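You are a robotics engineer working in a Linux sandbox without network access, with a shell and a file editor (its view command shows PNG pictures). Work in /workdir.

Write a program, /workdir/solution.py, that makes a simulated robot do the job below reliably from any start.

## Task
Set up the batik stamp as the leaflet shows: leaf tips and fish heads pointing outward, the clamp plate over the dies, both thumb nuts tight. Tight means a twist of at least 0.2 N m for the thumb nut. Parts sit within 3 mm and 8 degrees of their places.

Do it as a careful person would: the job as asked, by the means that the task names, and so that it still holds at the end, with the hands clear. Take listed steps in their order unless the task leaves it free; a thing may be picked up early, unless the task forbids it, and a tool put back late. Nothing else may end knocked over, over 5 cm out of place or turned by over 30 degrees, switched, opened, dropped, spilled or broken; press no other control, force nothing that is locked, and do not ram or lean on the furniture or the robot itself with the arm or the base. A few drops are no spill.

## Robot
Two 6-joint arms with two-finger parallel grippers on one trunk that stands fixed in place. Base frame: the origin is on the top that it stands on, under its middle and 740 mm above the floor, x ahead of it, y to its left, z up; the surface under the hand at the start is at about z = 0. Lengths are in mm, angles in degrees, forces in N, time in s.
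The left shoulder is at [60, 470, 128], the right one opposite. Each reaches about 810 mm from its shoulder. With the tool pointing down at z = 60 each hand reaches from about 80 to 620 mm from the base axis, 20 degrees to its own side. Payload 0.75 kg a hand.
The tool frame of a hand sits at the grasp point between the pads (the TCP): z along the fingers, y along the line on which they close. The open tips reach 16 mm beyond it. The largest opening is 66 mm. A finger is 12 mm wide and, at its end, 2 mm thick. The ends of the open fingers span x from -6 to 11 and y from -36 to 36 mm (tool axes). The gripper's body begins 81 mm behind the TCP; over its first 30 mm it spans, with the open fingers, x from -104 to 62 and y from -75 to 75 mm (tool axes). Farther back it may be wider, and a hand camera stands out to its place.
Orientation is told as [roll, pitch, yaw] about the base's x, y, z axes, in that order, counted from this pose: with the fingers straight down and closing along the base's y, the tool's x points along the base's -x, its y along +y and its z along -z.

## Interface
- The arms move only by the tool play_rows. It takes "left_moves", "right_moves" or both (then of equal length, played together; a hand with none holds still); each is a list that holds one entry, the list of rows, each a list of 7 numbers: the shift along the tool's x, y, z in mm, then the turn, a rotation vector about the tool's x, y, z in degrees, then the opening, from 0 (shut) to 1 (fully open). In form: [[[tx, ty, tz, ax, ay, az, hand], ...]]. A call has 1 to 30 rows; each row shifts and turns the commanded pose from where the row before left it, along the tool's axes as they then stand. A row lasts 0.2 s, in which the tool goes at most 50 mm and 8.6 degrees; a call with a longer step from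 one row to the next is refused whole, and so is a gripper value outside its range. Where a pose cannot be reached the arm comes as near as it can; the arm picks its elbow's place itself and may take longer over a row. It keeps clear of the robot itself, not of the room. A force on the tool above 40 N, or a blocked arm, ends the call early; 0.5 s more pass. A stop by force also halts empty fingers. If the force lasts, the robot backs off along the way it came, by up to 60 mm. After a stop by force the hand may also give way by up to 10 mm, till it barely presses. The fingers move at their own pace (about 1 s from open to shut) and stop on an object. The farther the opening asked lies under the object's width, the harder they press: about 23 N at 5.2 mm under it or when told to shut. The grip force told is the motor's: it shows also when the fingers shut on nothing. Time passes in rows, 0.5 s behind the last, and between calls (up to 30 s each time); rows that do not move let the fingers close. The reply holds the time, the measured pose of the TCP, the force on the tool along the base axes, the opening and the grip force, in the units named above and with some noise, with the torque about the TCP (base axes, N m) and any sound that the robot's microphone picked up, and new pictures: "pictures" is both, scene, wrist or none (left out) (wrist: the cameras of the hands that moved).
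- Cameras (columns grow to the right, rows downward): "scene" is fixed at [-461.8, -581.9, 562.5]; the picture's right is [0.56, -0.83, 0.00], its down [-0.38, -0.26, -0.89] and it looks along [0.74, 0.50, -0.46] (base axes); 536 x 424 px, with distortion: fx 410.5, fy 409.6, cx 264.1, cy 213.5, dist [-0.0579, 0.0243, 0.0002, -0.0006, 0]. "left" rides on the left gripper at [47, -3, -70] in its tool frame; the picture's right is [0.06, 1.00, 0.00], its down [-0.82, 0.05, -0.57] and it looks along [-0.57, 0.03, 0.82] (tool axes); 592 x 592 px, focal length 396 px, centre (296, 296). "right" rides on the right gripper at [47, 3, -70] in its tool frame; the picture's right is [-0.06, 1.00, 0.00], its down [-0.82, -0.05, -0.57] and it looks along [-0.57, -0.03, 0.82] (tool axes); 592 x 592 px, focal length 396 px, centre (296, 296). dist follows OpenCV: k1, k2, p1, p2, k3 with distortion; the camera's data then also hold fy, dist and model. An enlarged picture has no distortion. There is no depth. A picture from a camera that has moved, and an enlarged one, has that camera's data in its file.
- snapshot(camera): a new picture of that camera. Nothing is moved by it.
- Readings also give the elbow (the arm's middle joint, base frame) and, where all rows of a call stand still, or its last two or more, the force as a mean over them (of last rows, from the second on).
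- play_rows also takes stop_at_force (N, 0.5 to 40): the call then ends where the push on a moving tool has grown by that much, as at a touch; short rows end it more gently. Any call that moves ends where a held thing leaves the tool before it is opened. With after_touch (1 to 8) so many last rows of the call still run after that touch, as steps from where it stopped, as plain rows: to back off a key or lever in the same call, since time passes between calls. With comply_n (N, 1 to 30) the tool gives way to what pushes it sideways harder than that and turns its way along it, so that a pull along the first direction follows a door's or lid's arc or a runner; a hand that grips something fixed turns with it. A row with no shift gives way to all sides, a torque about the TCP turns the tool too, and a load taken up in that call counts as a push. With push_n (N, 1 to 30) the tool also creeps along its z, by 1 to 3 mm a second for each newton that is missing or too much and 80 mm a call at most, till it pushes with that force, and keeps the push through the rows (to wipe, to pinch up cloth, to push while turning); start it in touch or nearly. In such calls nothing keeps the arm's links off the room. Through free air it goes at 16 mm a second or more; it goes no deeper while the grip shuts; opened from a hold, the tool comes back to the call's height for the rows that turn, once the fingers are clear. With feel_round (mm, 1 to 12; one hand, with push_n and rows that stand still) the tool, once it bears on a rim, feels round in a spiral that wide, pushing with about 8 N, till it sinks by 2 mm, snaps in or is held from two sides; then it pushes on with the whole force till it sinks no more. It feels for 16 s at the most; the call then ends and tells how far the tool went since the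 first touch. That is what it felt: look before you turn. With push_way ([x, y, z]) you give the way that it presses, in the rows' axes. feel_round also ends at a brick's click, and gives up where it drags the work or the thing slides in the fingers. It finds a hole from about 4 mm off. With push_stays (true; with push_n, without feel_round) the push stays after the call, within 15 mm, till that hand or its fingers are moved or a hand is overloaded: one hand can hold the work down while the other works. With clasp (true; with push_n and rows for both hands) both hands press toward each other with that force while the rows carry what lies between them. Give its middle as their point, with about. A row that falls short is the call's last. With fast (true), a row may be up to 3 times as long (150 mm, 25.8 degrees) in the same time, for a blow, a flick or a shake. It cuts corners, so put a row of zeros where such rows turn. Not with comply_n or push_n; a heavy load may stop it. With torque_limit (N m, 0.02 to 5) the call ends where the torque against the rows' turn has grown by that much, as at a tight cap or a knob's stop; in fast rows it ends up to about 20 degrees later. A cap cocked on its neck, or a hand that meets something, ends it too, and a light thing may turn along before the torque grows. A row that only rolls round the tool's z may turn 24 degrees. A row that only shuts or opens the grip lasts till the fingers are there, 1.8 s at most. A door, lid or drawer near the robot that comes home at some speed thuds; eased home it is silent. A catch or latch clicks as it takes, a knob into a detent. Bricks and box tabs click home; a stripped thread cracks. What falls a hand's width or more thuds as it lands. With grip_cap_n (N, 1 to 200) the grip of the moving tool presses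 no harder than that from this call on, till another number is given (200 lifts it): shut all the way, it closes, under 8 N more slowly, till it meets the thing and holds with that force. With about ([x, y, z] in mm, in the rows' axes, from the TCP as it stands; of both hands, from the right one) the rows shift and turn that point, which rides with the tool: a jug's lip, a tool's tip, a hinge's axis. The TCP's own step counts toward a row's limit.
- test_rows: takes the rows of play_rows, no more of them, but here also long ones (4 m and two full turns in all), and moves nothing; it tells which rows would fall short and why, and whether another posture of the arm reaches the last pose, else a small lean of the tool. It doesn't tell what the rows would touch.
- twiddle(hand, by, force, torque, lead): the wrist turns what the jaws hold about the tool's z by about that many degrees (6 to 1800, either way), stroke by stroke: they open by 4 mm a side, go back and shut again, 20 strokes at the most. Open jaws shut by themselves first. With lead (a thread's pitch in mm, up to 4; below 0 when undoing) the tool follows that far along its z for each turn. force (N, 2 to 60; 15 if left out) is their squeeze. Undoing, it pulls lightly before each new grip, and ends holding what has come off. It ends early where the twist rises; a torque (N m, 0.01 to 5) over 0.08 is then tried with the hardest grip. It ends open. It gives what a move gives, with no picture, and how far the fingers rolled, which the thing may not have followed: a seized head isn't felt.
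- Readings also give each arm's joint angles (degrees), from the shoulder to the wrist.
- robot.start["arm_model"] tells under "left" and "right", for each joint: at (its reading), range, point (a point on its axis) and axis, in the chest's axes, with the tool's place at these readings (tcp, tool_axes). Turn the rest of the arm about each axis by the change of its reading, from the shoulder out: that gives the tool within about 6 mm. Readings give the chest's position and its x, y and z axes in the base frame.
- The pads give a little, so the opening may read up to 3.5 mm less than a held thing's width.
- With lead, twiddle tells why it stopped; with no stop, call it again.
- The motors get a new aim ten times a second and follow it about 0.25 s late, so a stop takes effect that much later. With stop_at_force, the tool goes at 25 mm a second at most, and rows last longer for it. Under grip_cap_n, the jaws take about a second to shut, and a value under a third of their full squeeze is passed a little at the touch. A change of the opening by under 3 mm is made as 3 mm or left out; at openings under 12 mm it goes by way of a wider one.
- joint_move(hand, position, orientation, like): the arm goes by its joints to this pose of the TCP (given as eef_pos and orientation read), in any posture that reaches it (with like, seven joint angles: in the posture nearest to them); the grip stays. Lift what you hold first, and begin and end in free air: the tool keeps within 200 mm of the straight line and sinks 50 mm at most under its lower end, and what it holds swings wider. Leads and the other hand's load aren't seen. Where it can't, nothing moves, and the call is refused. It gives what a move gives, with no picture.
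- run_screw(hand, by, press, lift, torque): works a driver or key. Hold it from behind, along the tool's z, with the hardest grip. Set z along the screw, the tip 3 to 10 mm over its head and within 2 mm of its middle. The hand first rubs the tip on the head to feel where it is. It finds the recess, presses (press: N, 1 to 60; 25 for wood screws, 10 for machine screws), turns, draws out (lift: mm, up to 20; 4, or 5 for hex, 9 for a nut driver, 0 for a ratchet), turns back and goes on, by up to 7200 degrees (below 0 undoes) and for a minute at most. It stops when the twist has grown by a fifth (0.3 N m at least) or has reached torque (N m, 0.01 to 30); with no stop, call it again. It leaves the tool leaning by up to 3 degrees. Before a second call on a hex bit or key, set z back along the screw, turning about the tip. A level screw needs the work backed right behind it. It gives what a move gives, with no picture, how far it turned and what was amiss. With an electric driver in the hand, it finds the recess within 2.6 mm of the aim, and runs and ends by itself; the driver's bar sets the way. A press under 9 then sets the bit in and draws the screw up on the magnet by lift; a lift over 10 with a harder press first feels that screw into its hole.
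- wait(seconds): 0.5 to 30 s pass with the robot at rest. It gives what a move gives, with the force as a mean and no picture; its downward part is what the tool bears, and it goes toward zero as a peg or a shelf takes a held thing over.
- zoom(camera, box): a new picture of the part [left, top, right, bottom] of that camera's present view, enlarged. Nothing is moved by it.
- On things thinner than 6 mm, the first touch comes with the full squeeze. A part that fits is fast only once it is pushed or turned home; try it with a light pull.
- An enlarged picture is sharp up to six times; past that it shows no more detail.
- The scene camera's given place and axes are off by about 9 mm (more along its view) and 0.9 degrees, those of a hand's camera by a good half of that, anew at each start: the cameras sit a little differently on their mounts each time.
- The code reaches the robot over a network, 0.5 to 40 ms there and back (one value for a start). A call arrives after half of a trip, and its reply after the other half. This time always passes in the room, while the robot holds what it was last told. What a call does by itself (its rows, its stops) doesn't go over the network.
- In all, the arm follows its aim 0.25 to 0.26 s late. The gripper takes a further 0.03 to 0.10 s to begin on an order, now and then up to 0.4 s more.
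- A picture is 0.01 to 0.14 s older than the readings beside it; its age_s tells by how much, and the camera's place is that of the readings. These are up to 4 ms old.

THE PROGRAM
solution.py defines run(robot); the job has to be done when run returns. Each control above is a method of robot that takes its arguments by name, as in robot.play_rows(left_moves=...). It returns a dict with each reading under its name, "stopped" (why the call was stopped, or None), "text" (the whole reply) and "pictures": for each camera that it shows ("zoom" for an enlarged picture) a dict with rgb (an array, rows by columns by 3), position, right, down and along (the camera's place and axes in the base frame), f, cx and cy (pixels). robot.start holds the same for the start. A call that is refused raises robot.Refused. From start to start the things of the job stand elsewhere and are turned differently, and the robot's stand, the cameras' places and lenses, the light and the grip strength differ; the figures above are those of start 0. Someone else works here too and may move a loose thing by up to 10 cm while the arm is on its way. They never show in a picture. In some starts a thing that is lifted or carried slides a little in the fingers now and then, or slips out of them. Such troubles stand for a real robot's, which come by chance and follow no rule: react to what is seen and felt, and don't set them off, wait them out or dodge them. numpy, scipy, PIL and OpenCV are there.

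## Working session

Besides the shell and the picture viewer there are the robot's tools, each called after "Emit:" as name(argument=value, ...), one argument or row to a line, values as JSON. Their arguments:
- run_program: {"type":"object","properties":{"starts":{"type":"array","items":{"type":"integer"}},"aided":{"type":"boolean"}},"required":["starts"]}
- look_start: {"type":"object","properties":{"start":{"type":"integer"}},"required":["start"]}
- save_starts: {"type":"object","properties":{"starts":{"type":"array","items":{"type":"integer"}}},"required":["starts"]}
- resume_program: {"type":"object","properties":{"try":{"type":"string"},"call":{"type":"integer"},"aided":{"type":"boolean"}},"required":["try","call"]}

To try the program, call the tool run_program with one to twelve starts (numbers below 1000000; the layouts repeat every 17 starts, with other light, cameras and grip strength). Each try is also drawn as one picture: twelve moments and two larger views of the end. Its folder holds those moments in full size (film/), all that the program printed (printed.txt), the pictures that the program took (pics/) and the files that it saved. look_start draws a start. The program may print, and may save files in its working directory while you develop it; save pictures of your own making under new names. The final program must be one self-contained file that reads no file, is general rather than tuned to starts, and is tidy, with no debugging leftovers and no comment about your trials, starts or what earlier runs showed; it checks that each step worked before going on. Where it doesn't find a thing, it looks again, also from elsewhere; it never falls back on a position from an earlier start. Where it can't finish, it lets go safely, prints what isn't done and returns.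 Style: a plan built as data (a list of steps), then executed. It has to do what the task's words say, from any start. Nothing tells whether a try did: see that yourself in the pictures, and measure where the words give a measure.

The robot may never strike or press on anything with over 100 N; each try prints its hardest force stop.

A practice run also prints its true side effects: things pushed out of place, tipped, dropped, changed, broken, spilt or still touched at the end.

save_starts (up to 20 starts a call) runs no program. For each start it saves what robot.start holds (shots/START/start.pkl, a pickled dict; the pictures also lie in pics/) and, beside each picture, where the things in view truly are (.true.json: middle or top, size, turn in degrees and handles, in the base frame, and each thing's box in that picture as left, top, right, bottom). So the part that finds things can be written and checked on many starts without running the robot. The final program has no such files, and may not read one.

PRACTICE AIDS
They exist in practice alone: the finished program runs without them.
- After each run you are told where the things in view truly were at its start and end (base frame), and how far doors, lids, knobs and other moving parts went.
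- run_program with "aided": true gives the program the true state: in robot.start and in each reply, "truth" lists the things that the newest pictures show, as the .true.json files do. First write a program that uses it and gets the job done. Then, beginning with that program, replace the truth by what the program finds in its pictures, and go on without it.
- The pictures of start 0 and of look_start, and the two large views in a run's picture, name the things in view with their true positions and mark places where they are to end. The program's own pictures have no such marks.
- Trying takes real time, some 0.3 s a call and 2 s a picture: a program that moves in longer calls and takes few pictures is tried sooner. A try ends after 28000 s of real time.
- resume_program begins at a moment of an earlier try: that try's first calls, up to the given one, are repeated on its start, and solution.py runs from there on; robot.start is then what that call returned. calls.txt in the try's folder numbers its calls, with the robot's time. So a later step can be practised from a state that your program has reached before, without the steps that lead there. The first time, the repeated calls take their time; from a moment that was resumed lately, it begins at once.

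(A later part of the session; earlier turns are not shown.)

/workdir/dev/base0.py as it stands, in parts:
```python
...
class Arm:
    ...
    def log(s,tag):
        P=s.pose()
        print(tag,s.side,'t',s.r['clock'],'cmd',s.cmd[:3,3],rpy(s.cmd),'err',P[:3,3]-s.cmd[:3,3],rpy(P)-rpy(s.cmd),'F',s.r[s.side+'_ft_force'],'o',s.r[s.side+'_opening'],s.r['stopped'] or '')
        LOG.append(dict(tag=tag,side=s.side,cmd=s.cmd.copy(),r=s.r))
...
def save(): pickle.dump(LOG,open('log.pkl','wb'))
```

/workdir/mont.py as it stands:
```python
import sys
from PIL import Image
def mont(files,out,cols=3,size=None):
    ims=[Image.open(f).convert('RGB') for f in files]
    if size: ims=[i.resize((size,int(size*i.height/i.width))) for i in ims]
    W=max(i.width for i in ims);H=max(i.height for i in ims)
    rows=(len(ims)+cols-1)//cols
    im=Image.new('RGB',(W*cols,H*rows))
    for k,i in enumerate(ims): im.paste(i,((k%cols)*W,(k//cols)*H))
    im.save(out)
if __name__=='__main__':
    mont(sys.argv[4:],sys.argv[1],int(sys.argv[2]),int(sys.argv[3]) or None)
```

Emit:
run_program(
  starts=[1],
  aided=true,
)

```text
start 1: the program ran to its end; ended at 160 s after 92 calls; force stops 1, the hardest at 47 N; side effects: none; picture: runs/005_start1/film.png
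truly, at the start (base frame, mm): flower die middle [374.0, -6.0, 14.0], turned 123.0 degrees; leaf die middle [344.0, 116.0, 14.0], turned -19.0 degrees; fish die middle [398.0, -109.0, 14.0], turned -71.0 degrees; leaf die middle [296.0, 216.0, 14.0], turned 64.0 degrees; fish die middle [116.0, 189.0, 14.0], turned 2.0 degrees; leaf die middle [402.0, 236.0, 14.0], turned -113.0 degrees; fish die middle [113.0, 277.0, 14.0], turned 130.0 degrees; clamp plate middle [326.0, -313.0, 15.0], turned -77.0 degrees; thumb nut middle [41.0, -191.0, 7.0], turned -148.0 degrees; stamp block middle [225.0, -50.0, 45.0], turned -90.0 degrees; star die middle [252.0, 144.0, 14.0], turned -50.0 degrees; star die middle [250.0, 286.0, 14.0], turned -80.0 degrees; leaflet middle [583.0, -83.0, 133.0], turned -98.0 degrees; plate rest middle [326.0, -313.0, 6.0], turned -77.0 degrees
truly, at the end (base frame, mm): flower die middle [374.0, -6.0, 14.0], turned 123.0 degrees; leaf die middle [344.0, 116.0, 14.0], turned -19.0 degrees; leaf die middle [303.0, 190.0, 14.0], turned 59.0 degrees; fish die middle [116.0, 189.0, 14.0], turned 2.0 degrees; leaf die middle [402.0, 236.0, 14.0], turned -113.0 degrees; fish die middle [113.0, 277.0, 14.0], turned 130.0 degrees; clamp plate middle [326.0, -313.0, 15.0], turned -77.0 degrees; thumb nut middle [41.0, -191.0, 7.0], turned -148.0 degrees; thumb nut middle [61.0, -330.0, 7.0], turned 73.0 degrees; star die middle [250.0, 286.0, 14.0], turned -80.0 degrees; star die middle [252.0, 144.0, 14.0], turned -50.0 degrees; stamp block middle [225.0, -50.0, 45.0], turned -90.0 degrees; leaflet middle [583.0, -83.0, 133.0], turned -98.0 degrees; plate rest middle [326.0, -313.0, 6.0], turned -77.0 degrees
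0.1, 0.4] o 65.9 
fish die left t 118.3 cmd [112.21 189.    87.13] [-0. 15. -0.] err [ 56.19 -99.2  -21.63] [-13.5   8.9  20.5] F [-4.6, 5.5, 0.2] o 65.9 
via left t 119.6 cmd [ 96. 189. 200.] [-0.  0. -0.] err [ 65.9 -74.8 -32.9] [-11.5   9.4  24.6] F [0.7, 1.2, -4.8] o 65.9 
via left t 122.5 cmd [354.  -6. 200.] [-0.  0.  0.] err [109.8  54.5 -26.3] [-12.3   9.7  24.1] F [-6.0, 5.4, -1.1] o 65.9 
flower die left t 124.2 cmd [349.  -6. 104.] [-0.  0.  0.] err [106.7  27.8 -16.1] [-12.9   9.8  24.9] F [2.2, -1.9, 3.8] o 65.9 
flower die left t 127.0 cmd [365.45  17.49 104.  ] [  0.   0. -70.] err [ 91.05  30.31 -39.5 ] [-13.5  -6.9  26.2] F [13.2, -12.1, 0.4] o 65.9 
flower die left t 129.7 cmd [393.15  10.07 104.  ] [   0.    0. -140.] err [ 88.85  41.03 -31.6 ] [  2.8 -15.2  25.3] F [-15.3, 12.4, -2.1] o 65.9 
via left t 133.8 cmd [354.  -6. 200.] [-0.  0.  0.] err [111.6  57.9 -25.7] [-12.    9.6  24.4] F [-6.7, 5.6, -2.2] o 65.9 
via left t 136.5 cmd [250. 250. 200.] [-0.  0.  0.] err [ 11.4 -19.1 -61.5] [-12.4   9.5  24.9] F [5.5, -3.6, 1.9] o 65.9 
fingers left t 138.4 cmd [250. 250. 200.] [-0.  0.  0.] err [ 10.5 -18.4 -62. ] [-12.3   9.6  24.8] F [5.4, -3.5, 0.7] o 65.9 
fingers left t 140.9 cmd [250. 250. 200.] [-0.  0.  0.] err [ 10.1 -18.2 -62.2] [-12.4   9.5  24.8] F [5.7, -4.6, 1.3] o 50.0 
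fingers left t 143.1 cmd [250. 250. 200.] [-0.  0.  0.] err [ 10.1 -18.3 -62.3] [-12.5   9.5  24.7] F [4.7, -3.3, 1.2] o 32.9 
fingers left t 145.2 cmd [250. 250. 200.] [-0.  0.  0.] err [  9.  -18.9 -62.2] [-12.6   9.7  24.3] F [1.2, -2.2, -0.7] o 15.9 
fingers left t 147.3 cmd [250. 250. 200.] [-0.  0.  0.] err [  9.2 -19.  -62.3] [-12.7   9.7  24.4] F [5.2, -4.5, 2.0] o 0.0 
via right t 148.9 cmd [ 300. -500.  150.] [-0.  0. -0.] err [-23.1 486.7  69.7] [  9.7 -12.4 138. ] F [-8.5, -13.8, -6.2] o 65.9 
fingers right t 150.8 cmd [ 300. -500.  150.] [-0.  0. -0.] err [-22.9 487.2  69.9] [  9.5 -12.4 138. ] F [-7.1, -12.8, -4.3] o 65.9 
fingers right t 153.1 cmd [ 300. -500.  150.] [-0.  0. -0.] err [-22.3 488.   69.8] [  9.2 -12.3 138. ] F [-3.7, -6.7, -2.2] o 50.0 
fingers right t 155.3 cmd [ 300. -500.  150.] [-0.  0. -0.] err [-22.5 487.8  70. ] [  9.3 -12.3 138.2] F [-8.5, -12.7, -6.8] o 32.9 
fingers right t 157.4 cmd [ 300. -500.  150.] [-0.  0. -0.] err [-22.1 489.   68.9] [  9.1 -12.4 138.2] F [2.8, 5.9, 4.3] o 17.0 
fingers right t 159.5 cmd [ 300. -500.  150.] [-0.  0. -0.] err [-22.7 487.8  69.7] [  9.4 -12.3 138.3] F [-8.3, -13.8, -5.5] o 0.0
```

```bash
cd /workdir; cut -c1-330 runs/005_start1/printed.txt | head -66
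```

```text
park left t 2.2 cmd [300. 400. 250.] [ 0.  0. -0.] err [ 0.2 -0.8  0. ] [-0.4  0.   0.3] F [6.4, -3.1, 4.3] o 65.9 
block right t 4.1 cmd [195. -50. 175.] [-0.  0. -0.] err [ 0.9  1.2 -4.2] [-0.6  0.   0.4] F [3.7, 10.3, 1.7] o 65.9 
block right t 5.4 cmd [215. -50. 125.] [ 0.  0. -0.] err [-2.1  1.1  5.1] [ 0.6 -0.4  0. ] F [0.1, 2.1, 3.6] o 65.9 
block right t 8.0 cmd [210.   -75.98 175.  ] [ 0.  0. 60.] err [-2.    2.58 -4.9 ] [-0.2  0.2 -0.1] F [2.8, 9.2, 0.8] o 65.9 
block right t 10.5 cmd [240.   -75.98 175.  ] [  0.   0. 120.] err [-3.5  -2.22 -0.3 ] [-0.2  0.1 -0.1] F [-3.9, -8.6, -3.4] o 65.9 
block right t 13.0 cmd [255. -50. 175.] [  0.   0. 180.] err [-3.  -2.3  0.2] [ 0.2 -0.1 -0.3] F [-6.4, -10.2, -3.3] o 65.9 
block right t 16.3 cmd [ 225. -100.  265.] [ 0.  0. 90.] err [ 1.3 -1.  -7.9] [0.3 0.9 0.3] F [0.3, 0.0, -5.5] o 65.9 
block right t 18.1 cmd [225.   -50.51 179.02] [-0. 15. 90.] err [ 1.6  -2.19  0.28] [ 0.  -0.3  0.3] F [-4.8, -12.8, -3.4] o 65.9 
block right t 19.8 cmd [ 225.   -107.45  163.49] [  0. -15.  90.] err [-0.2   1.05 -1.99] [-0.1  0.3  0.1] F [3.1, 8.5, 1.9] o 65.9 
block right t 21.4 cmd [253.47 -80.   171.25] [15.  0. 90.] err [-2.07 -1.   -0.65] [0.  0.2 0.1] F [-5.2, -7.5, -3.7] o 65.9 
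block right t 23.1 cmd [196.53 -80.   171.25] [-15.   0.  90.] err [-0.23  0.7  -3.55] [-0.1  0.3  0.3] F [2.2, 10.7, 2.0] o 65.9 
block right t 26.4 cmd [195. -50. 175.] [-0. -0.  0.] err [-1.8 -2.1 -0.3] [-0.2 -0.3  0.8] F [-2.0, -5.2, -2.0] o 65.9 
block right t 28.9 cmd [210.   -24.02 175.  ] [  0.   0. -60.] err [-2.7  -1.38  0.4 ] [ 0.4 -0.1  0.9] F [-4.2, -11.0, -3.5] o 65.9 
block right t 31.5 cmd [195.   -87.62 168.37] [20.  0. -0.] err [ 0.3   1.02 -2.07] [-0.2 -0.1 -0.1] F [3.4, 8.4, 0.9] o 65.9 
block right t 33.4 cmd [195.   -12.38 168.37] [-20.   0.   0.] err [ 1.5  -0.22 -0.07] [ 0.1 -0.   0.1] F [-4.5, -17.5, -5.0] o 65.9 
detail right t 36.7 cmd [ 225. -175.  110.] [-0.  0. 90.] err [-0.8  2.  -1.6] [-0.3 -0.   0. ] F [2.9, 7.5, -0.5] o 65.9 
detail right t 38.7 cmd [ 225.   -186.87  100.22] [  0. -35.  90.] err [-0.1   1.47  0.88] [ 0.2 -0.3  0.1] F [4.2, 5.9, 0.2] o 65.9 
detail right t 40.6 cmd [172. -75. 105.] [ 0. -0. 90.] err [ 0.8 -1.4  0.3] [-0.3 -0.3  0.4] F [-1.1, -8.6, -1.1] o 65.9 
detail right t 42.4 cmd [172.   -88.66 111.96] [  0. -30.  90.] err [-0.7   0.86 -2.66] [-0.3  0.3  0.4] F [1.5, 7.7, 0.1] o 65.9 
via right t 44.2 cmd [ 225. -150.  200.] [ 0. -0. 60.] err [-2.5 -3.2 -0.9] [ 0.3 -0.4  0.8] F [-3.5, -7.3, -3.6] o 65.9 
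plate right t 46.7 cmd [ 296. -313.  145.] [ 0.  0. -0.] err [ 1.1  2.6 -0. ] [0.8 0.3 0.5] F [5.8, 3.7, 2.0] o 65.9 
plate right t 49.2 cmd [ 311.   -338.98  145.  ] [-0.  0. 60.] err [ 0.8   2.18 -1.8 ] [ 0.6 -0.6 -0.1] F [4.7, 2.7, 0.6] o 65.9 
plate right t 51.7 cmd [ 341.   -338.98  145.  ] [  0.   0. 120.] err [-3.3   0.68 -2.9 ] [ 0.  -0.8  0.2] F [-7.0, -0.6, -3.5] o 65.9 
plate right t 54.7 cmd [ 311.   -287.02  145.  ] [  0.   0. -60.] err [ 14.2  -26.88  -2.9 ] [ -0.6   0.1 -95.1] F [-3.8, -1.6, -1.1] o 65.9 
nut right t 55.4 cmd [  16. -191.   64.] [-0.  0. -0.] err [ 310.5 -114.7   75.8] [  -0.3    0.3 -153.6] F [-6.1, -3.9, -1.3] o 65.9 
nut right t 58.2 cmd [  25.9  -164.85   55.09] [ -0. -25. -60.] err [ 305.3  -163.65   78.81] [ -0.9   0.2 208.2] F [-3.8, -1.0, -1.0] o 65.9 
nut right t 60.3 cmd [  28.5  -212.65   64.  ] [-0.  0. 60.] err [291.5  -97.35  68.9 ] [  -7.1  -14.8 -220.2] F [3.2, 1.4, -2.2] o 65.9 
via right t 62.7 cmd [ 250. -200.  200.] [-0.  0. -0.] err [-63.   17.3 116. ] [  8.8 -12.2 139.2] F [-3.5, -6.7, -7.2] o 65.9 
park right t 64.2 cmd [ 300. -400.  250.] [-0.  0. -0.] err [-59.8 309.6  80.9] [  9.2 -12.4 138.6] F [-7.9, -12.4, -10.4] o 65.9 
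block left t 68.3 cmd [195. -50. 175.] [ 0.  0. -0.] err [ 5.9  3.9 -2.8] [ 0.6 -0.3  0.5] F [-3.3, 19.0, -7.5] o 65.9 
block left t 70.8 cmd [210.   -24.02 175.  ] [  0.   0. -60.] err [ -2.9   -2.98 -10.3 ] [ 0.8  1.  -0.1] F [4.0, -16.2, 2.4] o 65.9 
block left t 72.6 cmd [240.   -24.02 175.  ] [   0.    0. -120.] err [-13.3    0.22  -0.4 ] [ 0.1  0.7 20. ] F [-5.4, 13.3, -4.4] o 65.9 
block left t 73.3 cmd [255. -50. 175.] [  0.   0. 180.] err [-28.3  26.1  -0.3] [   0.1    0.7 -280. ] F [-6.1, 13.3, -4.4] o 65.9 
block left t 74.0 cmd [225.  -0. 265.] [  0.   0. -90.] err [  1.8 -24.3 -89.7] [ 0.1  0.6 -9.1] F [-5.6, 16.6, -5.3] o 65.9 
block left t 74.8 cmd [225.   -49.49 179.02] [  0.  15. -90.] err [ 1.9  25.19 -3.62] [  0.1 -14.4  -9.1] F [-5.3, 15.5, -5.3] o 65.9 
block left t 76.5 cmd [225.     7.45 163.49] [ -0. -15. -90.] err [ 10.4   16.35 -22.99] [ -0.3 -14.   -8.3] F [4.9, -10.5, 0.2] o 65.9 
block left t 78.0 cmd [196.53 -20.   171.25] [ 15.  -0. -90.] err [  8.37  29.4  -11.55] [  0.3 -14.6  -8.5] F [-1.2, 10.1, -2.6] o 65.9 
block left t 79.8 cmd [253.47 -20.   171.25] [-15.   0. -90.] err [  5.03  19.5  -11.55] [  0.1 -14.5  -8.1] F [-8.3, 12.1, -3.5] o 65.9 
block left t 83.1 cmd [195. -50. 175.] [-0.  0. -0.] err [  5.8  29.9 -14.7] [-13.8   0.2  -8.5] F [1.6, -1.9, -2.9] o 65.9 
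block left t 85.7 cmd [210.   -75.98 175.  ] [ 0.  0. 60.] err [-1.3  29.78  1.6 ] [-7.4 12.4 -9.6] F [-3.6, 8.6, -2.0] o 65.9 
via left t 87.9 cmd [250. 100. 200.] [-0.  0. -0.] err [ 23.9  19.  -45.5] [-14.6   0.3  -8.2] F [5.0, -8.2, 1.3] o 65.9 
via left t 89.2 cmd [276. 216. 200.] [-0.  0.  0.] err [ 41.2   8.3 -74. ] [-15.1   0.4  -8.4] F [6.3, -5.3, 0.4] o 65.9 
leaf die left t 90.9 cmd [271. 216.  84.] [ 0.  0. -0.] err [ 42.4 -18.3 -55.6] [-16.   -1.   -7.6] F [-3.1, 5.7, 24.8] o 65.9 
leaf die left t 92.7 cmd [287.45 239.49  84.  ] [  0.   0. -70.] err [ 17.25 -38.09 -59.4 ] [-13.5  -8.6  25.9] F [-0.8, 0.1, 0.2] o 65.6 stopped in row 7 (left hand): the force on the tool passed its limit at 47 N (the readings are from after the stop); the commanded pose is now the measured one
leaf die left t 95.5 cmd [315.15 232.07  84.  ] [   0.    0. -140.] err [ 13.65 -28.47 -59.5 ] [  3.4 -16.   24.6] F [-7.2, 2.1, 3.4] o 65.9 
leaf die left t 98.4 cmd [282.78 252.33  70.96] [  0. -30. -70.] err [ 33.02 -49.23 -42.56] [-17.3 -10.9  36.2] F [13.8, -4.5, 8.8] o 65.9 
leaf die left t 101.6 cmd [292.21 216.    87.13] [-0. 15. -0.] err [ 24.69 -31.5  -55.43] [-13.7   9.1  20.1] F [-8.0, 2.8, 0.3] o 65.9 
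via left t 103.0 cmd [276. 216. 200.] [-0.  0. -0.] err [ 35.5  -5.4 -64.8] [-11.9  10.4  24.4] F [0.0, 0.7, -5.1] o 65.9 
via left t 104.9 cmd [ 96. 189. 200.] [-0.  0. -0.] err [ 67.1 -74.7 -26. ] [-12.5   9.3  24.2] F [-1.8, 8.0, -3.5] o 65.9 
fish die left t 106.6 cmd [ 91. 189.  84.] [0. 0. 0.] err [  63.  -111.8  -12.7] [-13.3   9.1  24.2] F [0.8, -1.4, 4.1] o 65.9 
fish die left t 109.3 cmd [107.45 212.49  84.  ] [  0.   0. -70.] err [  47.15 -108.09  -27.6 ] [-12.8  -8.   26.5] F [2.0, -8.0, -1.3] o 65.9 
fish die left t 112.1 cmd [135.15 205.07  84.  ] [   0.    0. -140.] err [ 46.25 -92.47 -28.7 ] [  3.3 -14.9  24.8] F [-2.9, 4.1, -0.2] o 65.9 
fish die left t 115.1 cmd [102.78 225.33  70.96] [  0. -30. -70.] err [  46.02 -116.43  -21.26] [-16.9  -8.3  35.1] F [2.6, 0.1, 0.4] o 65.9 
fish die left t 118.3 cmd [112.21 189.    87.13] [-0. 15. -0.] err [ 56.19 -99.2  -21.63] [-13.5   8.9  20.5] F [-4.6, 5.5, 0.2] o 65.9 
via left t 119.6 cmd [ 96. 189. 200.] [-0.  0. -0.] err [ 65.9 -74.8 -32.9] [-11.5   9.4  24.6] F [0.7, 1.2, -4.8] o 65.9 
via left t 122.5 cmd [354.  -6. 200.] [-0.  0.  0.] err [109.8  54.5 -26.3] [-12.3   9.7  24.1] F [-6.0, 5.4, -1.1] o 65.9 
flower die left t 124.2 cmd [349.  -6. 104.] [-0.  0.  0.] err [106.7  27.8 -16.1] [-12.9   9.8  24.9] F [2.2, -1.9, 3.8] o 65.9 
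flower die left t 127.0 cmd [365.45  17.49 104.  ] [  0.   0. -70.] err [ 91.05  30.31 -39.5 ] [-13.5  -6.9  26.2] F [13.2, -12.1, 0.4] o 65.9 
flower die left t 129.7 cmd [393.15  10.07 104.  ] [   0.    0. -140.] err [ 88.85  41.03 -31.6 ] [  2.8 -15.2  25.3] F [-15.3, 12.4, -2.1] o 65.9 
via left t 133.8 cmd [354.  -6. 200.] [-0.  0.  0.] err [111.6  57.9 -25.7] [-12.    9.6  24.4] F [-6.7, 5.6, -2.2] o 65.9 
via left t 136.5 cmd [250. 250. 200.] [-0.  0.  0.] err [ 11.4 -19.1 -61.5] [-12.4   9.5  24.9] F [5.5, -3.6, 1.9] o 65.9 
fingers left t 138.4 cmd [250. 250. 200.] [-0.  0.  0.] err [ 10.5 -18.4 -62. ] [-12.3   9.6  24.8] F [5.4, -3.5, 0.7] o 65.9 
fingers left t 140.9 cmd [250. 250. 200.] [-0.  0.  0.] err [ 10.1 -18.2 -62.2] [-12.4   9.5  24.8] F [5.7, -4.6, 1.3] o 50.0 
fingers left t 143.1 cmd [250. 250. 200.] [-0.  0.  0.] err [ 10.1 -18.3 -62.3] [-12.5   9.5  24.7] F [4.7, -3.3, 1.2] o 32.9 
fingers left t 145.2 cmd [250. 250. 200.] [-0.  0.  0.] err [  9.  -18.9 -62.2] [-12.6   9.7  24.3] F [1.2, -2.2, -0.7] o 15.9 
fingers left t 147.3 cmd [250. 250. 200.] [-0.  0.  0.] err [  9.2 -19.  -62.3] [-12.7   9.7  24.4] F [5.2, -4.5, 2.0] o 0.0 
```

View /workdir/runs/005_start1/film.png

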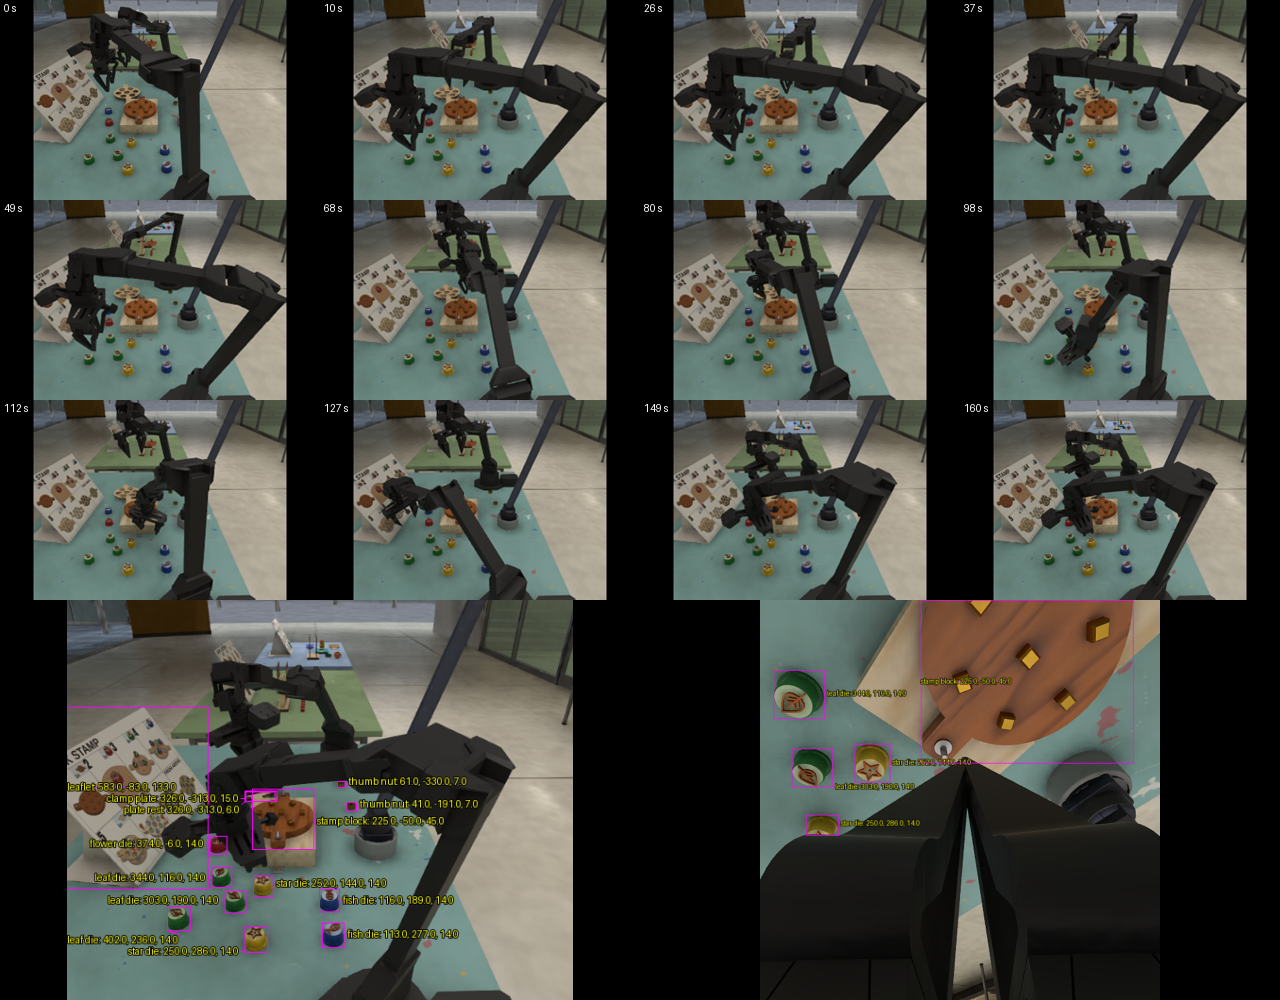

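```bash
cd /workdir; python3 - <<'EOF'
import pickle
L=pickle.load(open('runs/005_start1/log.pkl','rb'))
std=set(L[0]['r'].keys())
for i,l in enumerate(L):
    if 'zoom' in l: continue
    r=l['r']
    extra=[k for k in r if k not in std and 'joints allow' not in k]
    if extra or r['stopped']:
        print(i,l['tag'],l['side'],r[l['side']+'_joint angles'],r['stopped'],{k:r[k] for k in extra})
print(L[27]['r']['text'])
EOF
```

```text
1 block right [72.2, 17.2, 0.0, 77.8, -0.2, 85.5, 71.7] None {'left_mean force': [5.51, -2.79, 3.84], 'right_mean force': [4.2, 9.72, 2.01]}
2 block right [70.1, 18.7, 0.0, 83.5, -0.2, 77.1, 70.1] None {'left_mean force': [4.79, -2.76, 3.24], 'right_mean force': [-0.32, 1.19, 3.05]}
3 block right [69.6, 13.2, 0.0, 83.9, -0.2, 83.2, 9.7] None {'left_mean force': [4.39, -2.45, 3.19], 'right_mean force': [2.57, 8.94, 0.88]}
4 block right [65.9, 14.1, 0.0, 81.6, -0.2, 84.2, -54.0] None {'left_mean force': [4.1, -2.17, 2.44], 'right_mean force': [-4.43, -8.51, -2.6]}
5 block right [65.3, 20.5, 0.0, 72.1, -0.1, 87.6, -114.4] None {'left_mean force': [3.51, -2.42, 2.08], 'right_mean force': [-5.28, -9.94, -3.91]}
6 block right [65.8, 10.1, 0.0, 71.5, -0.2, 99.4, -24.6] None {'left_mean force': [2.76, -1.72, 1.42], 'right_mean force': [0.73, -0.46, -4.16]}
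7 block right [70.4, 28.9, 0.0, 59.2, -5.2, 105.8, -20.8] None {'left_mean force': [2.62, -2.24, 1.16], 'right_mean force': [-3.77, -11.99, -4.03]}
8 block right [62.3, 0.6, 0.0, 103.4, 7.5, 63.1, -30.4] None {'left_mean force': [3.08, -1.9, 0.96], 'right_mean force': [3.06, 7.15, 1.38]}
9 block right [58.1, 20.4, 0.0, 74.4, 12.6, 93.4, -32.2] None {'left_mean force': [2.39, -1.82, 1.21], 'right_mean force': [-5.47, -7.5, -2.83]}
10 block right [77.9, 9.0, 0.0, 91.5, -15.2, 77.0, -9.3] None {'left_mean force': [2.4, -1.83, 0.87], 'right_mean force': [2.06, 9.59, 1.94]}
11 block right [72.5, 16.0, 0.0, 78.9, -0.3, 85.2, 71.7] None {'left_mean force': [2.13, -1.56, 0.64], 'right_mean force': [-2.34, -7.34, -2.34]}
12 block right [71.8, 22.1, 0.0, 69.6, -0.3, 88.1, 130.9] None {'left_mean force': [1.89, -1.1, 0.65], 'right_mean force': [-3.76, -11.08, -3.66]}
13 block right [66.8, -1.3, 0.0, 105.8, 9.0, 57.5, 63.2] None {'left_mean force': [1.75, -1.03, 0.77], 'right_mean force': [2.6, 7.62, 1.66]}
14 block right [75.4, 42.5, 0.0, 38.5, -5.6, 118.3, 73.5] None {'left_mean force': [1.64, -1.16, 0.53], 'right_mean force': [-3.17, -13.69, -4.05]}
15 detail right [61.2, 0.8, 0.0, 112.6, -0.3, 66.4, -28.7] None {'left_mean force': [1.77, -0.95, 0.43], 'right_mean force': [3.28, 7.72, 0.47]}
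17 detail right [45.6, -13.2, 0.0, 137.6, 42.7, 37.0, -75.3] None {'left_mean force': [1.3, -1.08, 0.56], 'right_mean force': [4.05, 5.32, 0.02]}
19 detail right [74.1, 13.1, 0.0, 96.7, -0.3, 69.9, -16.2] None {'left_mean force': [1.35, -0.95, 0.17], 'right_mean force': [-1.75, -7.11, -1.44]}
21 detail right [68.7, -3.1, 0.0, 122.6, 18.6, 33.9, -34.7] None {'left_mean force': [1.31, -0.68, 0.31], 'right_mean force': [1.4, 7.35, -0.47]}
24 plate right [33.3, -11.5, 0.0, 118.7, 0.9, 72.6, 32.5] None {'left_mean force': [1.41, -0.53, 0.38], 'right_mean force': [6.03, 3.84, 1.29]}
25 plate right [27.4, -11.5, 0.0, 119.2, 0.8, 72.2, -32.8] None {'left_mean force': [1.01, -0.83, 0.34], 'right_mean force': [4.33, 3.53, 0.63]}
26 plate right [24.9, -7.2, 0.0, 114.9, 0.8, 72.3, -95.6] None {'left_mean force': [0.79, -0.52, -0.16], 'right_mean force': [-6.54, -1.98, -2.69]}
27 plate right [30.1, -7.2, 0.0, 114.9, 0.6, 72.1, -175.0] None {'right hand out of reach, approached as far as the arm can': 'row 12 (row 12: joint 6 at its end (1 is at the shoulder); short by 2.0 mm and 7.0 degrees)'}
28 nut right [31.4, -6.2, 0.0, 114.3, 0.3, 71.6, -175.1] None {'right hand out of reach, approached as far as the arm can': 'row 1 (row 1: joint 6 at its end (1 is at the shoulder); short by 18.0 mm and 4.0 degrees)'}
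30 nut right [15.5, 2.8, 0.0, 108.6, 18.6, 85.5, -136.8] None {'left_mean force': [1.14, -0.75, 0.44], 'right_mean force': [-4.37, -0.79, -0.43]}
32 nut right [26.0, 1.8, 0.0, 108.0, 8.6, 84.2, -174.9] None {'right hand out of reach, approached as far as the arm can': 'row 8 (row 8: joint 6 at its end (1 is at the shoulder); short by 1.0 mm and 7.0 degrees)'}
35 park right [58.2, 25.3, 0.0, 34.8, 16.8, 126.0, -72.3] None {'right hand out of reach, approached as far as the arm can': 'row 5 (row 5: joint 5 at its end (1 is at the shoulder); short by 28.0 mm and 0.0 degrees)'}
36 block left [74.9, 41.2, 0.0, 37.8, -0.4, 101.5, 75.3] None {'left_mean force': [-3.79, 16.66, -6.18], 'right_mean force': [-5.57, -10.05, -7.11]}
37 block left [73.7, 35.9, 0.0, 48.7, -0.6, 96.6, 13.5] None {'left_mean force': [4.23, -16.68, 3.65], 'right_mean force': [-4.11, -7.91, -6.05]}
38 block left [71.5, 36.4, 0.0, 45.9, -0.4, 98.3, -28.6] None {'left hand out of reach, approached as far as the arm can': 'row 6 (row 6: the arm would meet the other arm; short by 2.0 mm and 5.0 degrees)'}
39 block left [71.5, 36.4, 0.0, 45.9, -0.4, 98.3, -28.6] None {'left hand out of reach, approached as far as the arm can': 'row 1 (row 1: the arm would meet the other arm; short by 4.0 mm and 8.0 degrees)'}
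40 block left [71.5, 36.5, 0.0, 45.7, -0.4, 98.4, -27.7] None {'left hand out of reach, approached as far as the arm can': 'row 1 (row 1: the arm would meet the other arm; short by 6.0 mm and 6.0 degrees)'}
41 block left [71.5, 36.5, 0.0, 45.6, -0.4, 98.4, -27.7] None {'left hand out of reach, approached as far as the arm can': 'row 1 (row 1: the arm would meet the other arm; short by 24.0 mm and 4.0 degrees)'}
42 block left [61.5, 10.8, 0.0, 97.9, 22.6, 49.9, -48.3] None {'left_mean force': [3.76, -8.92, -0.1], 'right_mean force': [-3.45, -6.19, -4.59]}
43 block left [76.1, 12.6, 0.0, 89.3, -10.1, 59.4, -16.7] None {'left_mean force': [-1.86, 9.08, -2.64], 'right_mean force': [-2.89, -5.6, -3.89]}
44 block left [59.2, 29.7, 0.0, 62.7, 20.6, 86.2, -42.0] None {'left_mean force': [-6.49, 11.06, -3.64], 'right_mean force': [-2.63, -5.3, -3.36]}
45 block left [71.5, 22.3, 0.0, 73.2, 6.7, 72.4, 61.6] None {'left_mean force': [1.36, -1.96, -2.98], 'right_mean force': [-2.24, -4.45, -2.82]}
46 block left [71.5, 27.7, 0.0, 61.5, 6.6, 77.9, 122.1] None {'left_mean force': [-3.57, 12.08, -3.81], 'right_mean force': [-2.24, -4.09, -2.9]}
49 leaf die left [40.1, 9.4, 0.0, 120.8, 19.6, 41.9, 18.5] None {'left_mean force': [-2.35, 5.78, 20.75], 'right_mean force': [-1.91, -2.87, -1.56]}
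51 leaf die left [40.0, 9.5, 0.0, 121.6, 20.8, 43.2, -19.7] stopped in row 7 (left hand): the force on the tool passed its limit at 47 N (the readings are from after the stop); the commanded pose is now the measured one {'stops so far': '1, the hardest at 47 N', 'stopped in row 7 (left hand)': 'the force on the tool passed its limit at 47 N (the readings are from after the stop); the commanded pose is now the measured one'}
53 leaf die left [37.0, 12.3, 0.0, 117.6, 21.1, 45.4, -92.3] None {'left_mean force': [-7.62, 1.93, 4.13], 'right_mean force': [-1.15, -1.74, -1.66], 'stops so far': '1, the hardest at 47 N'}
55 leaf die left [38.7, 2.9, 0.0, 144.3, 122.2, 16.7, -119.6] None {'left_mean force': [12.93, -4.33, 8.06], 'right_mean force': [-0.78, -1.68, -1.62], 'stops so far': '1, the hardest at 47 N'}
57 leaf die left [34.2, 17.5, 0.0, 111.2, 32.7, 58.4, 37.9] None {'left_mean force': [-6.76, 3.94, 0.74], 'right_mean force': [-0.96, -1.38, -0.96], 'stops so far': '1, the hardest at 47 N'}
59 via left [37.9, -0.8, 0.0, 110.5, 16.2, 65.2, 57.1] None {'stops so far': '1, the hardest at 47 N'}
60 via left [69.4, -5.3, 0.0, 108.0, 9.2, 64.4, 91.5] None {'stops so far': '1, the hardest at 47 N'}
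61 fish die left [73.0, 7.2, 0.0, 113.9, 10.2, 44.9, 91.9] None {'left_mean force': [1.26, -1.12, 2.77], 'right_mean force': [-0.45, -1.03, -1.16], 'stops so far': '1, the hardest at 47 N'}
63 fish die left [71.5, 5.2, 0.0, 119.9, 11.3, 42.5, 19.4] None {'left_mean force': [1.7, -8.19, -1.75], 'right_mean force': [-0.59, -1.68, -0.76], 'stops so far': '1, the hardest at 47 N'}
65 fish die left [66.6, 5.5, 0.0, 119.6, 13.0, 43.2, -56.8] None {'left_mean force': [-3.5, 5.42, -0.1], 'right_mean force': [-0.42, -0.74, -0.57], 'stops so far': '1, the hardest at 47 N'}
67 fish die left [84.1, -1.1, 0.0, 141.0, -85.5, 15.0, 123.3] None {'left_mean force': [1.41, -0.96, 1.05], 'right_mean force': [-0.17, -0.78, -0.63], 'stops so far': '1, the hardest at 47 N'}
69 fish die left [61.8, 8.9, 0.0, 116.2, 34.0, 48.9, 63.8] None {'left_mean force': [-3.94, 5.92, 0.13], 'right_mean force': [-0.6, -0.69, -0.71], 'stops so far': '1, the hardest at 47 N'}
71 via left [69.5, -4.5, 0.0, 108.3, 9.3, 64.2, 91.8] None {'stops so far': '1, the hardest at 47 N'}
72 via left [41.6, 53.2, 0.0, 16.2, 14.2, 102.8, 70.7] None {'left hand out of reach, approached as far as the arm can': 'row 11 (row 11: the arm is stretched; short by 16.0 mm and 0.0 degrees)', 'stops so far': '1, the hardest at 47 N'}
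73 flower die left [44.0, 49.4, 0.0, 40.3, 13.8, 81.8, 69.0] None {'left_mean force': [1.48, -1.11, 3.06], 'right_mean force': [-0.13, -0.67, -0.32], 'stops so far': '1, the hardest at 47 N'}
75 flower die left [42.1, 46.1, 0.0, 50.8, 14.1, 77.1, -5.0] None {'left_mean force': [13.88, -13.19, -0.4], 'right_mean force': [-0.4, -0.42, -0.51], 'stops so far': '1, the hardest at 47 N'}
77 flower die left [40.2, 50.6, 0.0, 40.9, 14.0, 81.9, -75.4] None {'left_mean force': [-15.01, 11.71, -2.15], 'right_mean force': [-0.43, -0.27, -0.21], 'stops so far': '1, the hardest at 47 N'}
79 via left [41.3, 53.5, 0.0, 15.4, 14.0, 103.6, 70.8] None {'stops so far': '1, the hardest at 47 N'}
80 via left [41.2, -11.0, 0.0, 121.1, 15.3, 63.1, 60.9] None {'stops so far': '1, the hardest at 47 N'}
81 fingers left [41.2, -11.1, 0.0, 121.3, 15.3, 63.0, 60.9] None {'left_mean force': [5.86, -4.37, 1.27], 'right_mean force': [-0.15, -0.17, 0.03], 'stops so far': '1, the hardest at 47 N'}
82 fingers left [41.3, -11.3, 0.0, 121.5, 15.3, 62.9, 60.9] None {'left_mean force': [5.83, -4.41, 1.37], 'right_mean force': [-0.06, -0.43, -0.23], 'stops so far': '1, the hardest at 47 N'}
83 fingers left [41.3, -11.3, 0.0, 121.6, 15.4, 62.8, 60.7] None {'left_mean force': [5.03, -4.12, 1.14], 'right_mean force': [-0.1, -0.4, -0.28], 'stops so far': '1, the hardest at 47 N'}
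84 fingers left [41.3, -11.3, 0.0, 121.6, 15.7, 62.9, 60.3] None {'left_mean force': [2.2, -2.71, 0.02], 'right_mean force': [-0.09, -0.19, -0.12], 'stops so far': '1, the hardest at 47 N'}
85 fingers left [41.3, -11.3, 0.0, 121.6, 15.7, 62.7, 60.3] None {'left_mean force': [4.89, -4.75, 1.03], 'right_mean force': [-0.06, -0.28, -0.37], 'stops so far': '1, the hardest at 47 N'}
86 via right [59.2, 42.4, 0.0, 27.5, 15.5, 116.5, -73.7] None {'stops so far': '1, the hardest at 47 N'}
87 fingers right [59.2, 42.5, 0.0, 27.3, 15.5, 116.5, -73.7] None {'left_mean force': [4.47, -4.14, 0.57], 'right_mean force': [-7.85, -13.49, -5.77], 'stops so far': '1, the hardest at 47 N'}
88 fingers right [59.2, 42.5, 0.0, 27.3, 15.3, 116.3, -73.8] None {'left_mean force': [4.06, -4.0, 0.69], 'right_mean force': [-4.52, -8.07, -2.83], 'stops so far': '1, the hardest at 47 N'}
89 fingers right [59.2, 42.6, 0.0, 27.0, 15.3, 116.5, -73.9] None {'left_mean force': [3.63, -3.74, 0.19], 'right_mean force': [-5.93, -10.21, -4.31], 'stops so far': '1, the hardest at 47 N'}
90 fingers right [59.2, 42.6, 0.0, 27.3, 15.3, 116.0, -74.0] None {'left_mean force': [3.35, -3.22, 0.23], 'right_mean force': [2.77, 4.48, 3.05], 'stops so far': '1, the hardest at 47 N'}
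91 fingers right [59.3, 42.7, 0.0, 27.0, 15.3, 116.6, -74.0] None {'left_mean force': [2.93, -2.98, 0.16], 'right_mean force': [-6.43, -11.1, -4.94], 'stops so far': '1, the hardest at 47 N'}
clock: 54.7
left_eef_pos: [298.4, 400.6, 249.4]
left_orientation: [-0.6, 0.1, 0.3]
left_ft_force: [1.0, -0.9, 0.5]
left_ft_torque: [0.01, 0.04, 0.03]
left_opening: 65.9
left_gripper_force: 0.1
left_joint angles: [15.8, -20.9, 0.0, 107.1, 0.6, 93.7, 16.1]
left_elbow: [11.0, 484.0, 430.0]
right_eef_pos: [325.2, -313.9, 142.1]
right_orientation: [-0.6, 0.1, -155.1]
right_ft_force: [-3.8, -1.6, -1.1]
right_ft_torque: [0.06, -0.1, -0.14]
right_opening: 65.9
right_gripper_force: 0.0
right_joint angles: [30.1, -7.2, 0.0, 114.9, 0.6, 72.1, -175.0]
right_elbow: [78.0, -458.9, 432.9]
right hand out of reach, approached as far as the arm can: row 12 (row 12: joint 6 at its end (1 is at the shoulder); short by 2.0 mm and 7.0 degrees)
right joints allow a turn about the tool's z of: [350.0, 0.0]
chest position: [-0.2, 0.1, 128.0]
chest axes: [[1.0, 0.0, 0.0], [0.0, 1.0, 0.0], [0.0, 0.0, 1.0]]
```

```bash
cd /workdir; python3 - <<'EOF'
import pickle
from PIL import Image
from mont import mont
L=pickle.load(open('runs/005_start1/log.pkl','rb'))
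import os
os.makedirs('pics/t',exist_ok=True)
for i,l in enumerate(L):
    p=l['zoom']['pictures']['zoom'] if 'zoom' in l else l['r'].get('pictures',{}).get(l['side'])
    if p is not None: Image.fromarray(p['rgb']).save(f'pics/t/{i}.png')
mont([f'pics/t/{i}.png' for i in (15,16,17,18,19,20,21,22,24,25,26,85)],'pics/m1.png',4,490)
EOF
```

```text
(no output)
```

View /workdir/pics/m1.png

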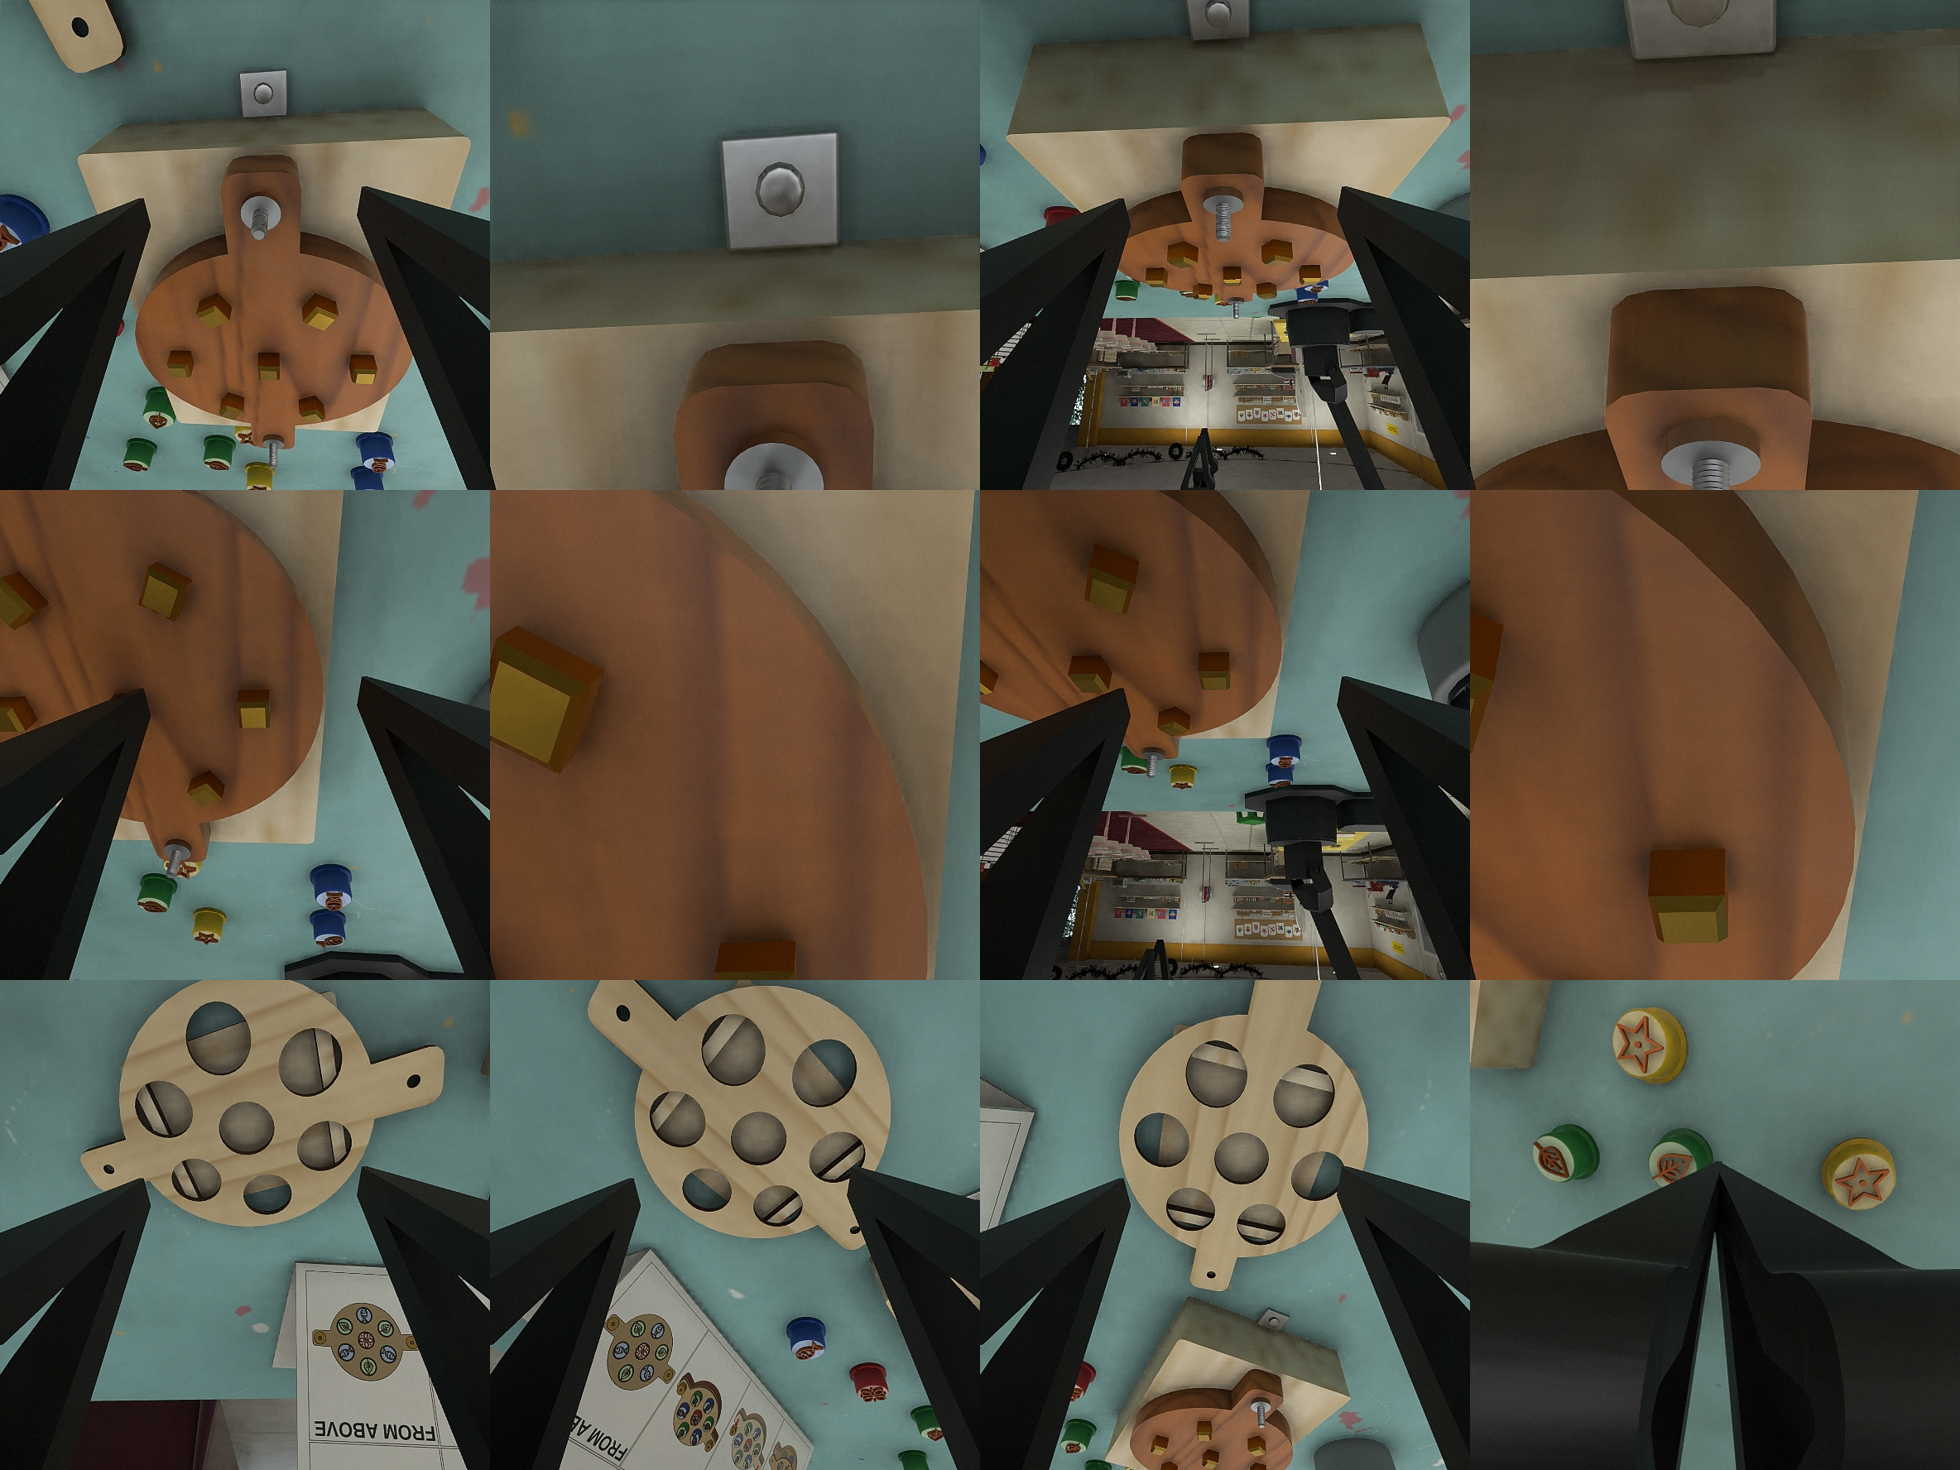

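```bash
cd /workdir; cat > dev/vis0.py <<'EOF'
import numpy as np, cv2, pickle
from scipy.spatial.transform import Rotation as Rot
from scipy.ndimage import map_coordinates, gaussian_filter1d
from scipy.optimize import least_squares
from PIL import Image
np.set_printoptions(precision=2,suppress=True,linewidth=170)
def camT(p):
    T=np.eye(4);T[:3,:3]=Rot.from_matrix(np.array([p['right'],p['down'],p['along']]).T).as_matrix();T[:3,3]=p['position'];return T
def ex(v):
    T=np.eye(4);T[:3,:3]=Rot.from_rotvec(v[3:]).as_matrix();T[:3,3]=v[:3];return T
def lg(T): return np.r_[T[:3,3],Rot.from_matrix(T[:3,:3]).as_rotvec()]
inv=np.linalg.inv
def app(T,X): return np.asarray(X)@T[:3,:3].T+T[:3,3]
def proj(p,X): return X[...,:2]/X[...,2:]*p['f']+[p['cx']-.5,p['cy']-.5]
def views(path):
    out=[]
    for i,l in enumerate(pickle.load(open(path,'rb'))):
        p=l['zoom']['pictures']['zoom'] if 'zoom' in l else l['r'].get('pictures',{}).get(l['side'])
        if p is not None: out.append((i,l,p))
    return out
def overlay(p,uvs,scale=2,cols=((255,0,0),(0,255,0),(0,255,255),(255,0,255))):
    im=cv2.resize(p['rgb'],None,fx=scale,fy=scale,interpolation=cv2.INTER_CUBIC).copy()
    for uv,c in zip(uvs,cols):
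        for u,v in np.asarray(uv).reshape(-1,2):
            if abs(u)<5000 and abs(v)<5000: cv2.circle(im,(int(round((u+.5)*scale-.5)),int(round((v+.5)*scale-.5))),1,c,-1)
    return im
def tile(ims,cols,out):
    h=max(i.shape[0] for i in ims);w=max(i.shape[1] for i in ims);rows=(len(ims)+cols-1)//cols
    M=np.zeros((h*rows,w*cols,3),np.uint8)
    for k,i in enumerate(ims): M[(k//cols)*h:(k//cols)*h+i.shape[0],(k%cols)*w:(k%cols)*w+i.shape[1]]=i
    Image.fromarray(M).save(out)
EOF
cat > dev/an2.py <<'EOF'
import sys;sys.path.insert(0,'dev')
from vis0 import *
V=views('runs/005_start1/log.pkl')
ims=[]
for i,l,p in V:
    if i in (2,5,15):
        a=np.log(cv2.GaussianBlur(p['rgb'].astype(np.float32),(0,0),.7)+6)
        for F,lo,hi in ((a[...,0]-a[...,1],-.4,.8),(a[...,1]-a[...,2],-.2,1.4),(a.mean(2),2,5.5)):
            ims.append(cv2.applyColorMap(np.clip((F-lo)/(hi-lo)*255,0,255).astype(np.uint8),cv2.COLORMAP_TURBO)[...,::-1])
tile(ims,3,'pics/m1.png')
EOF
python3 dev/an2.py
```

```text
(no output)
```

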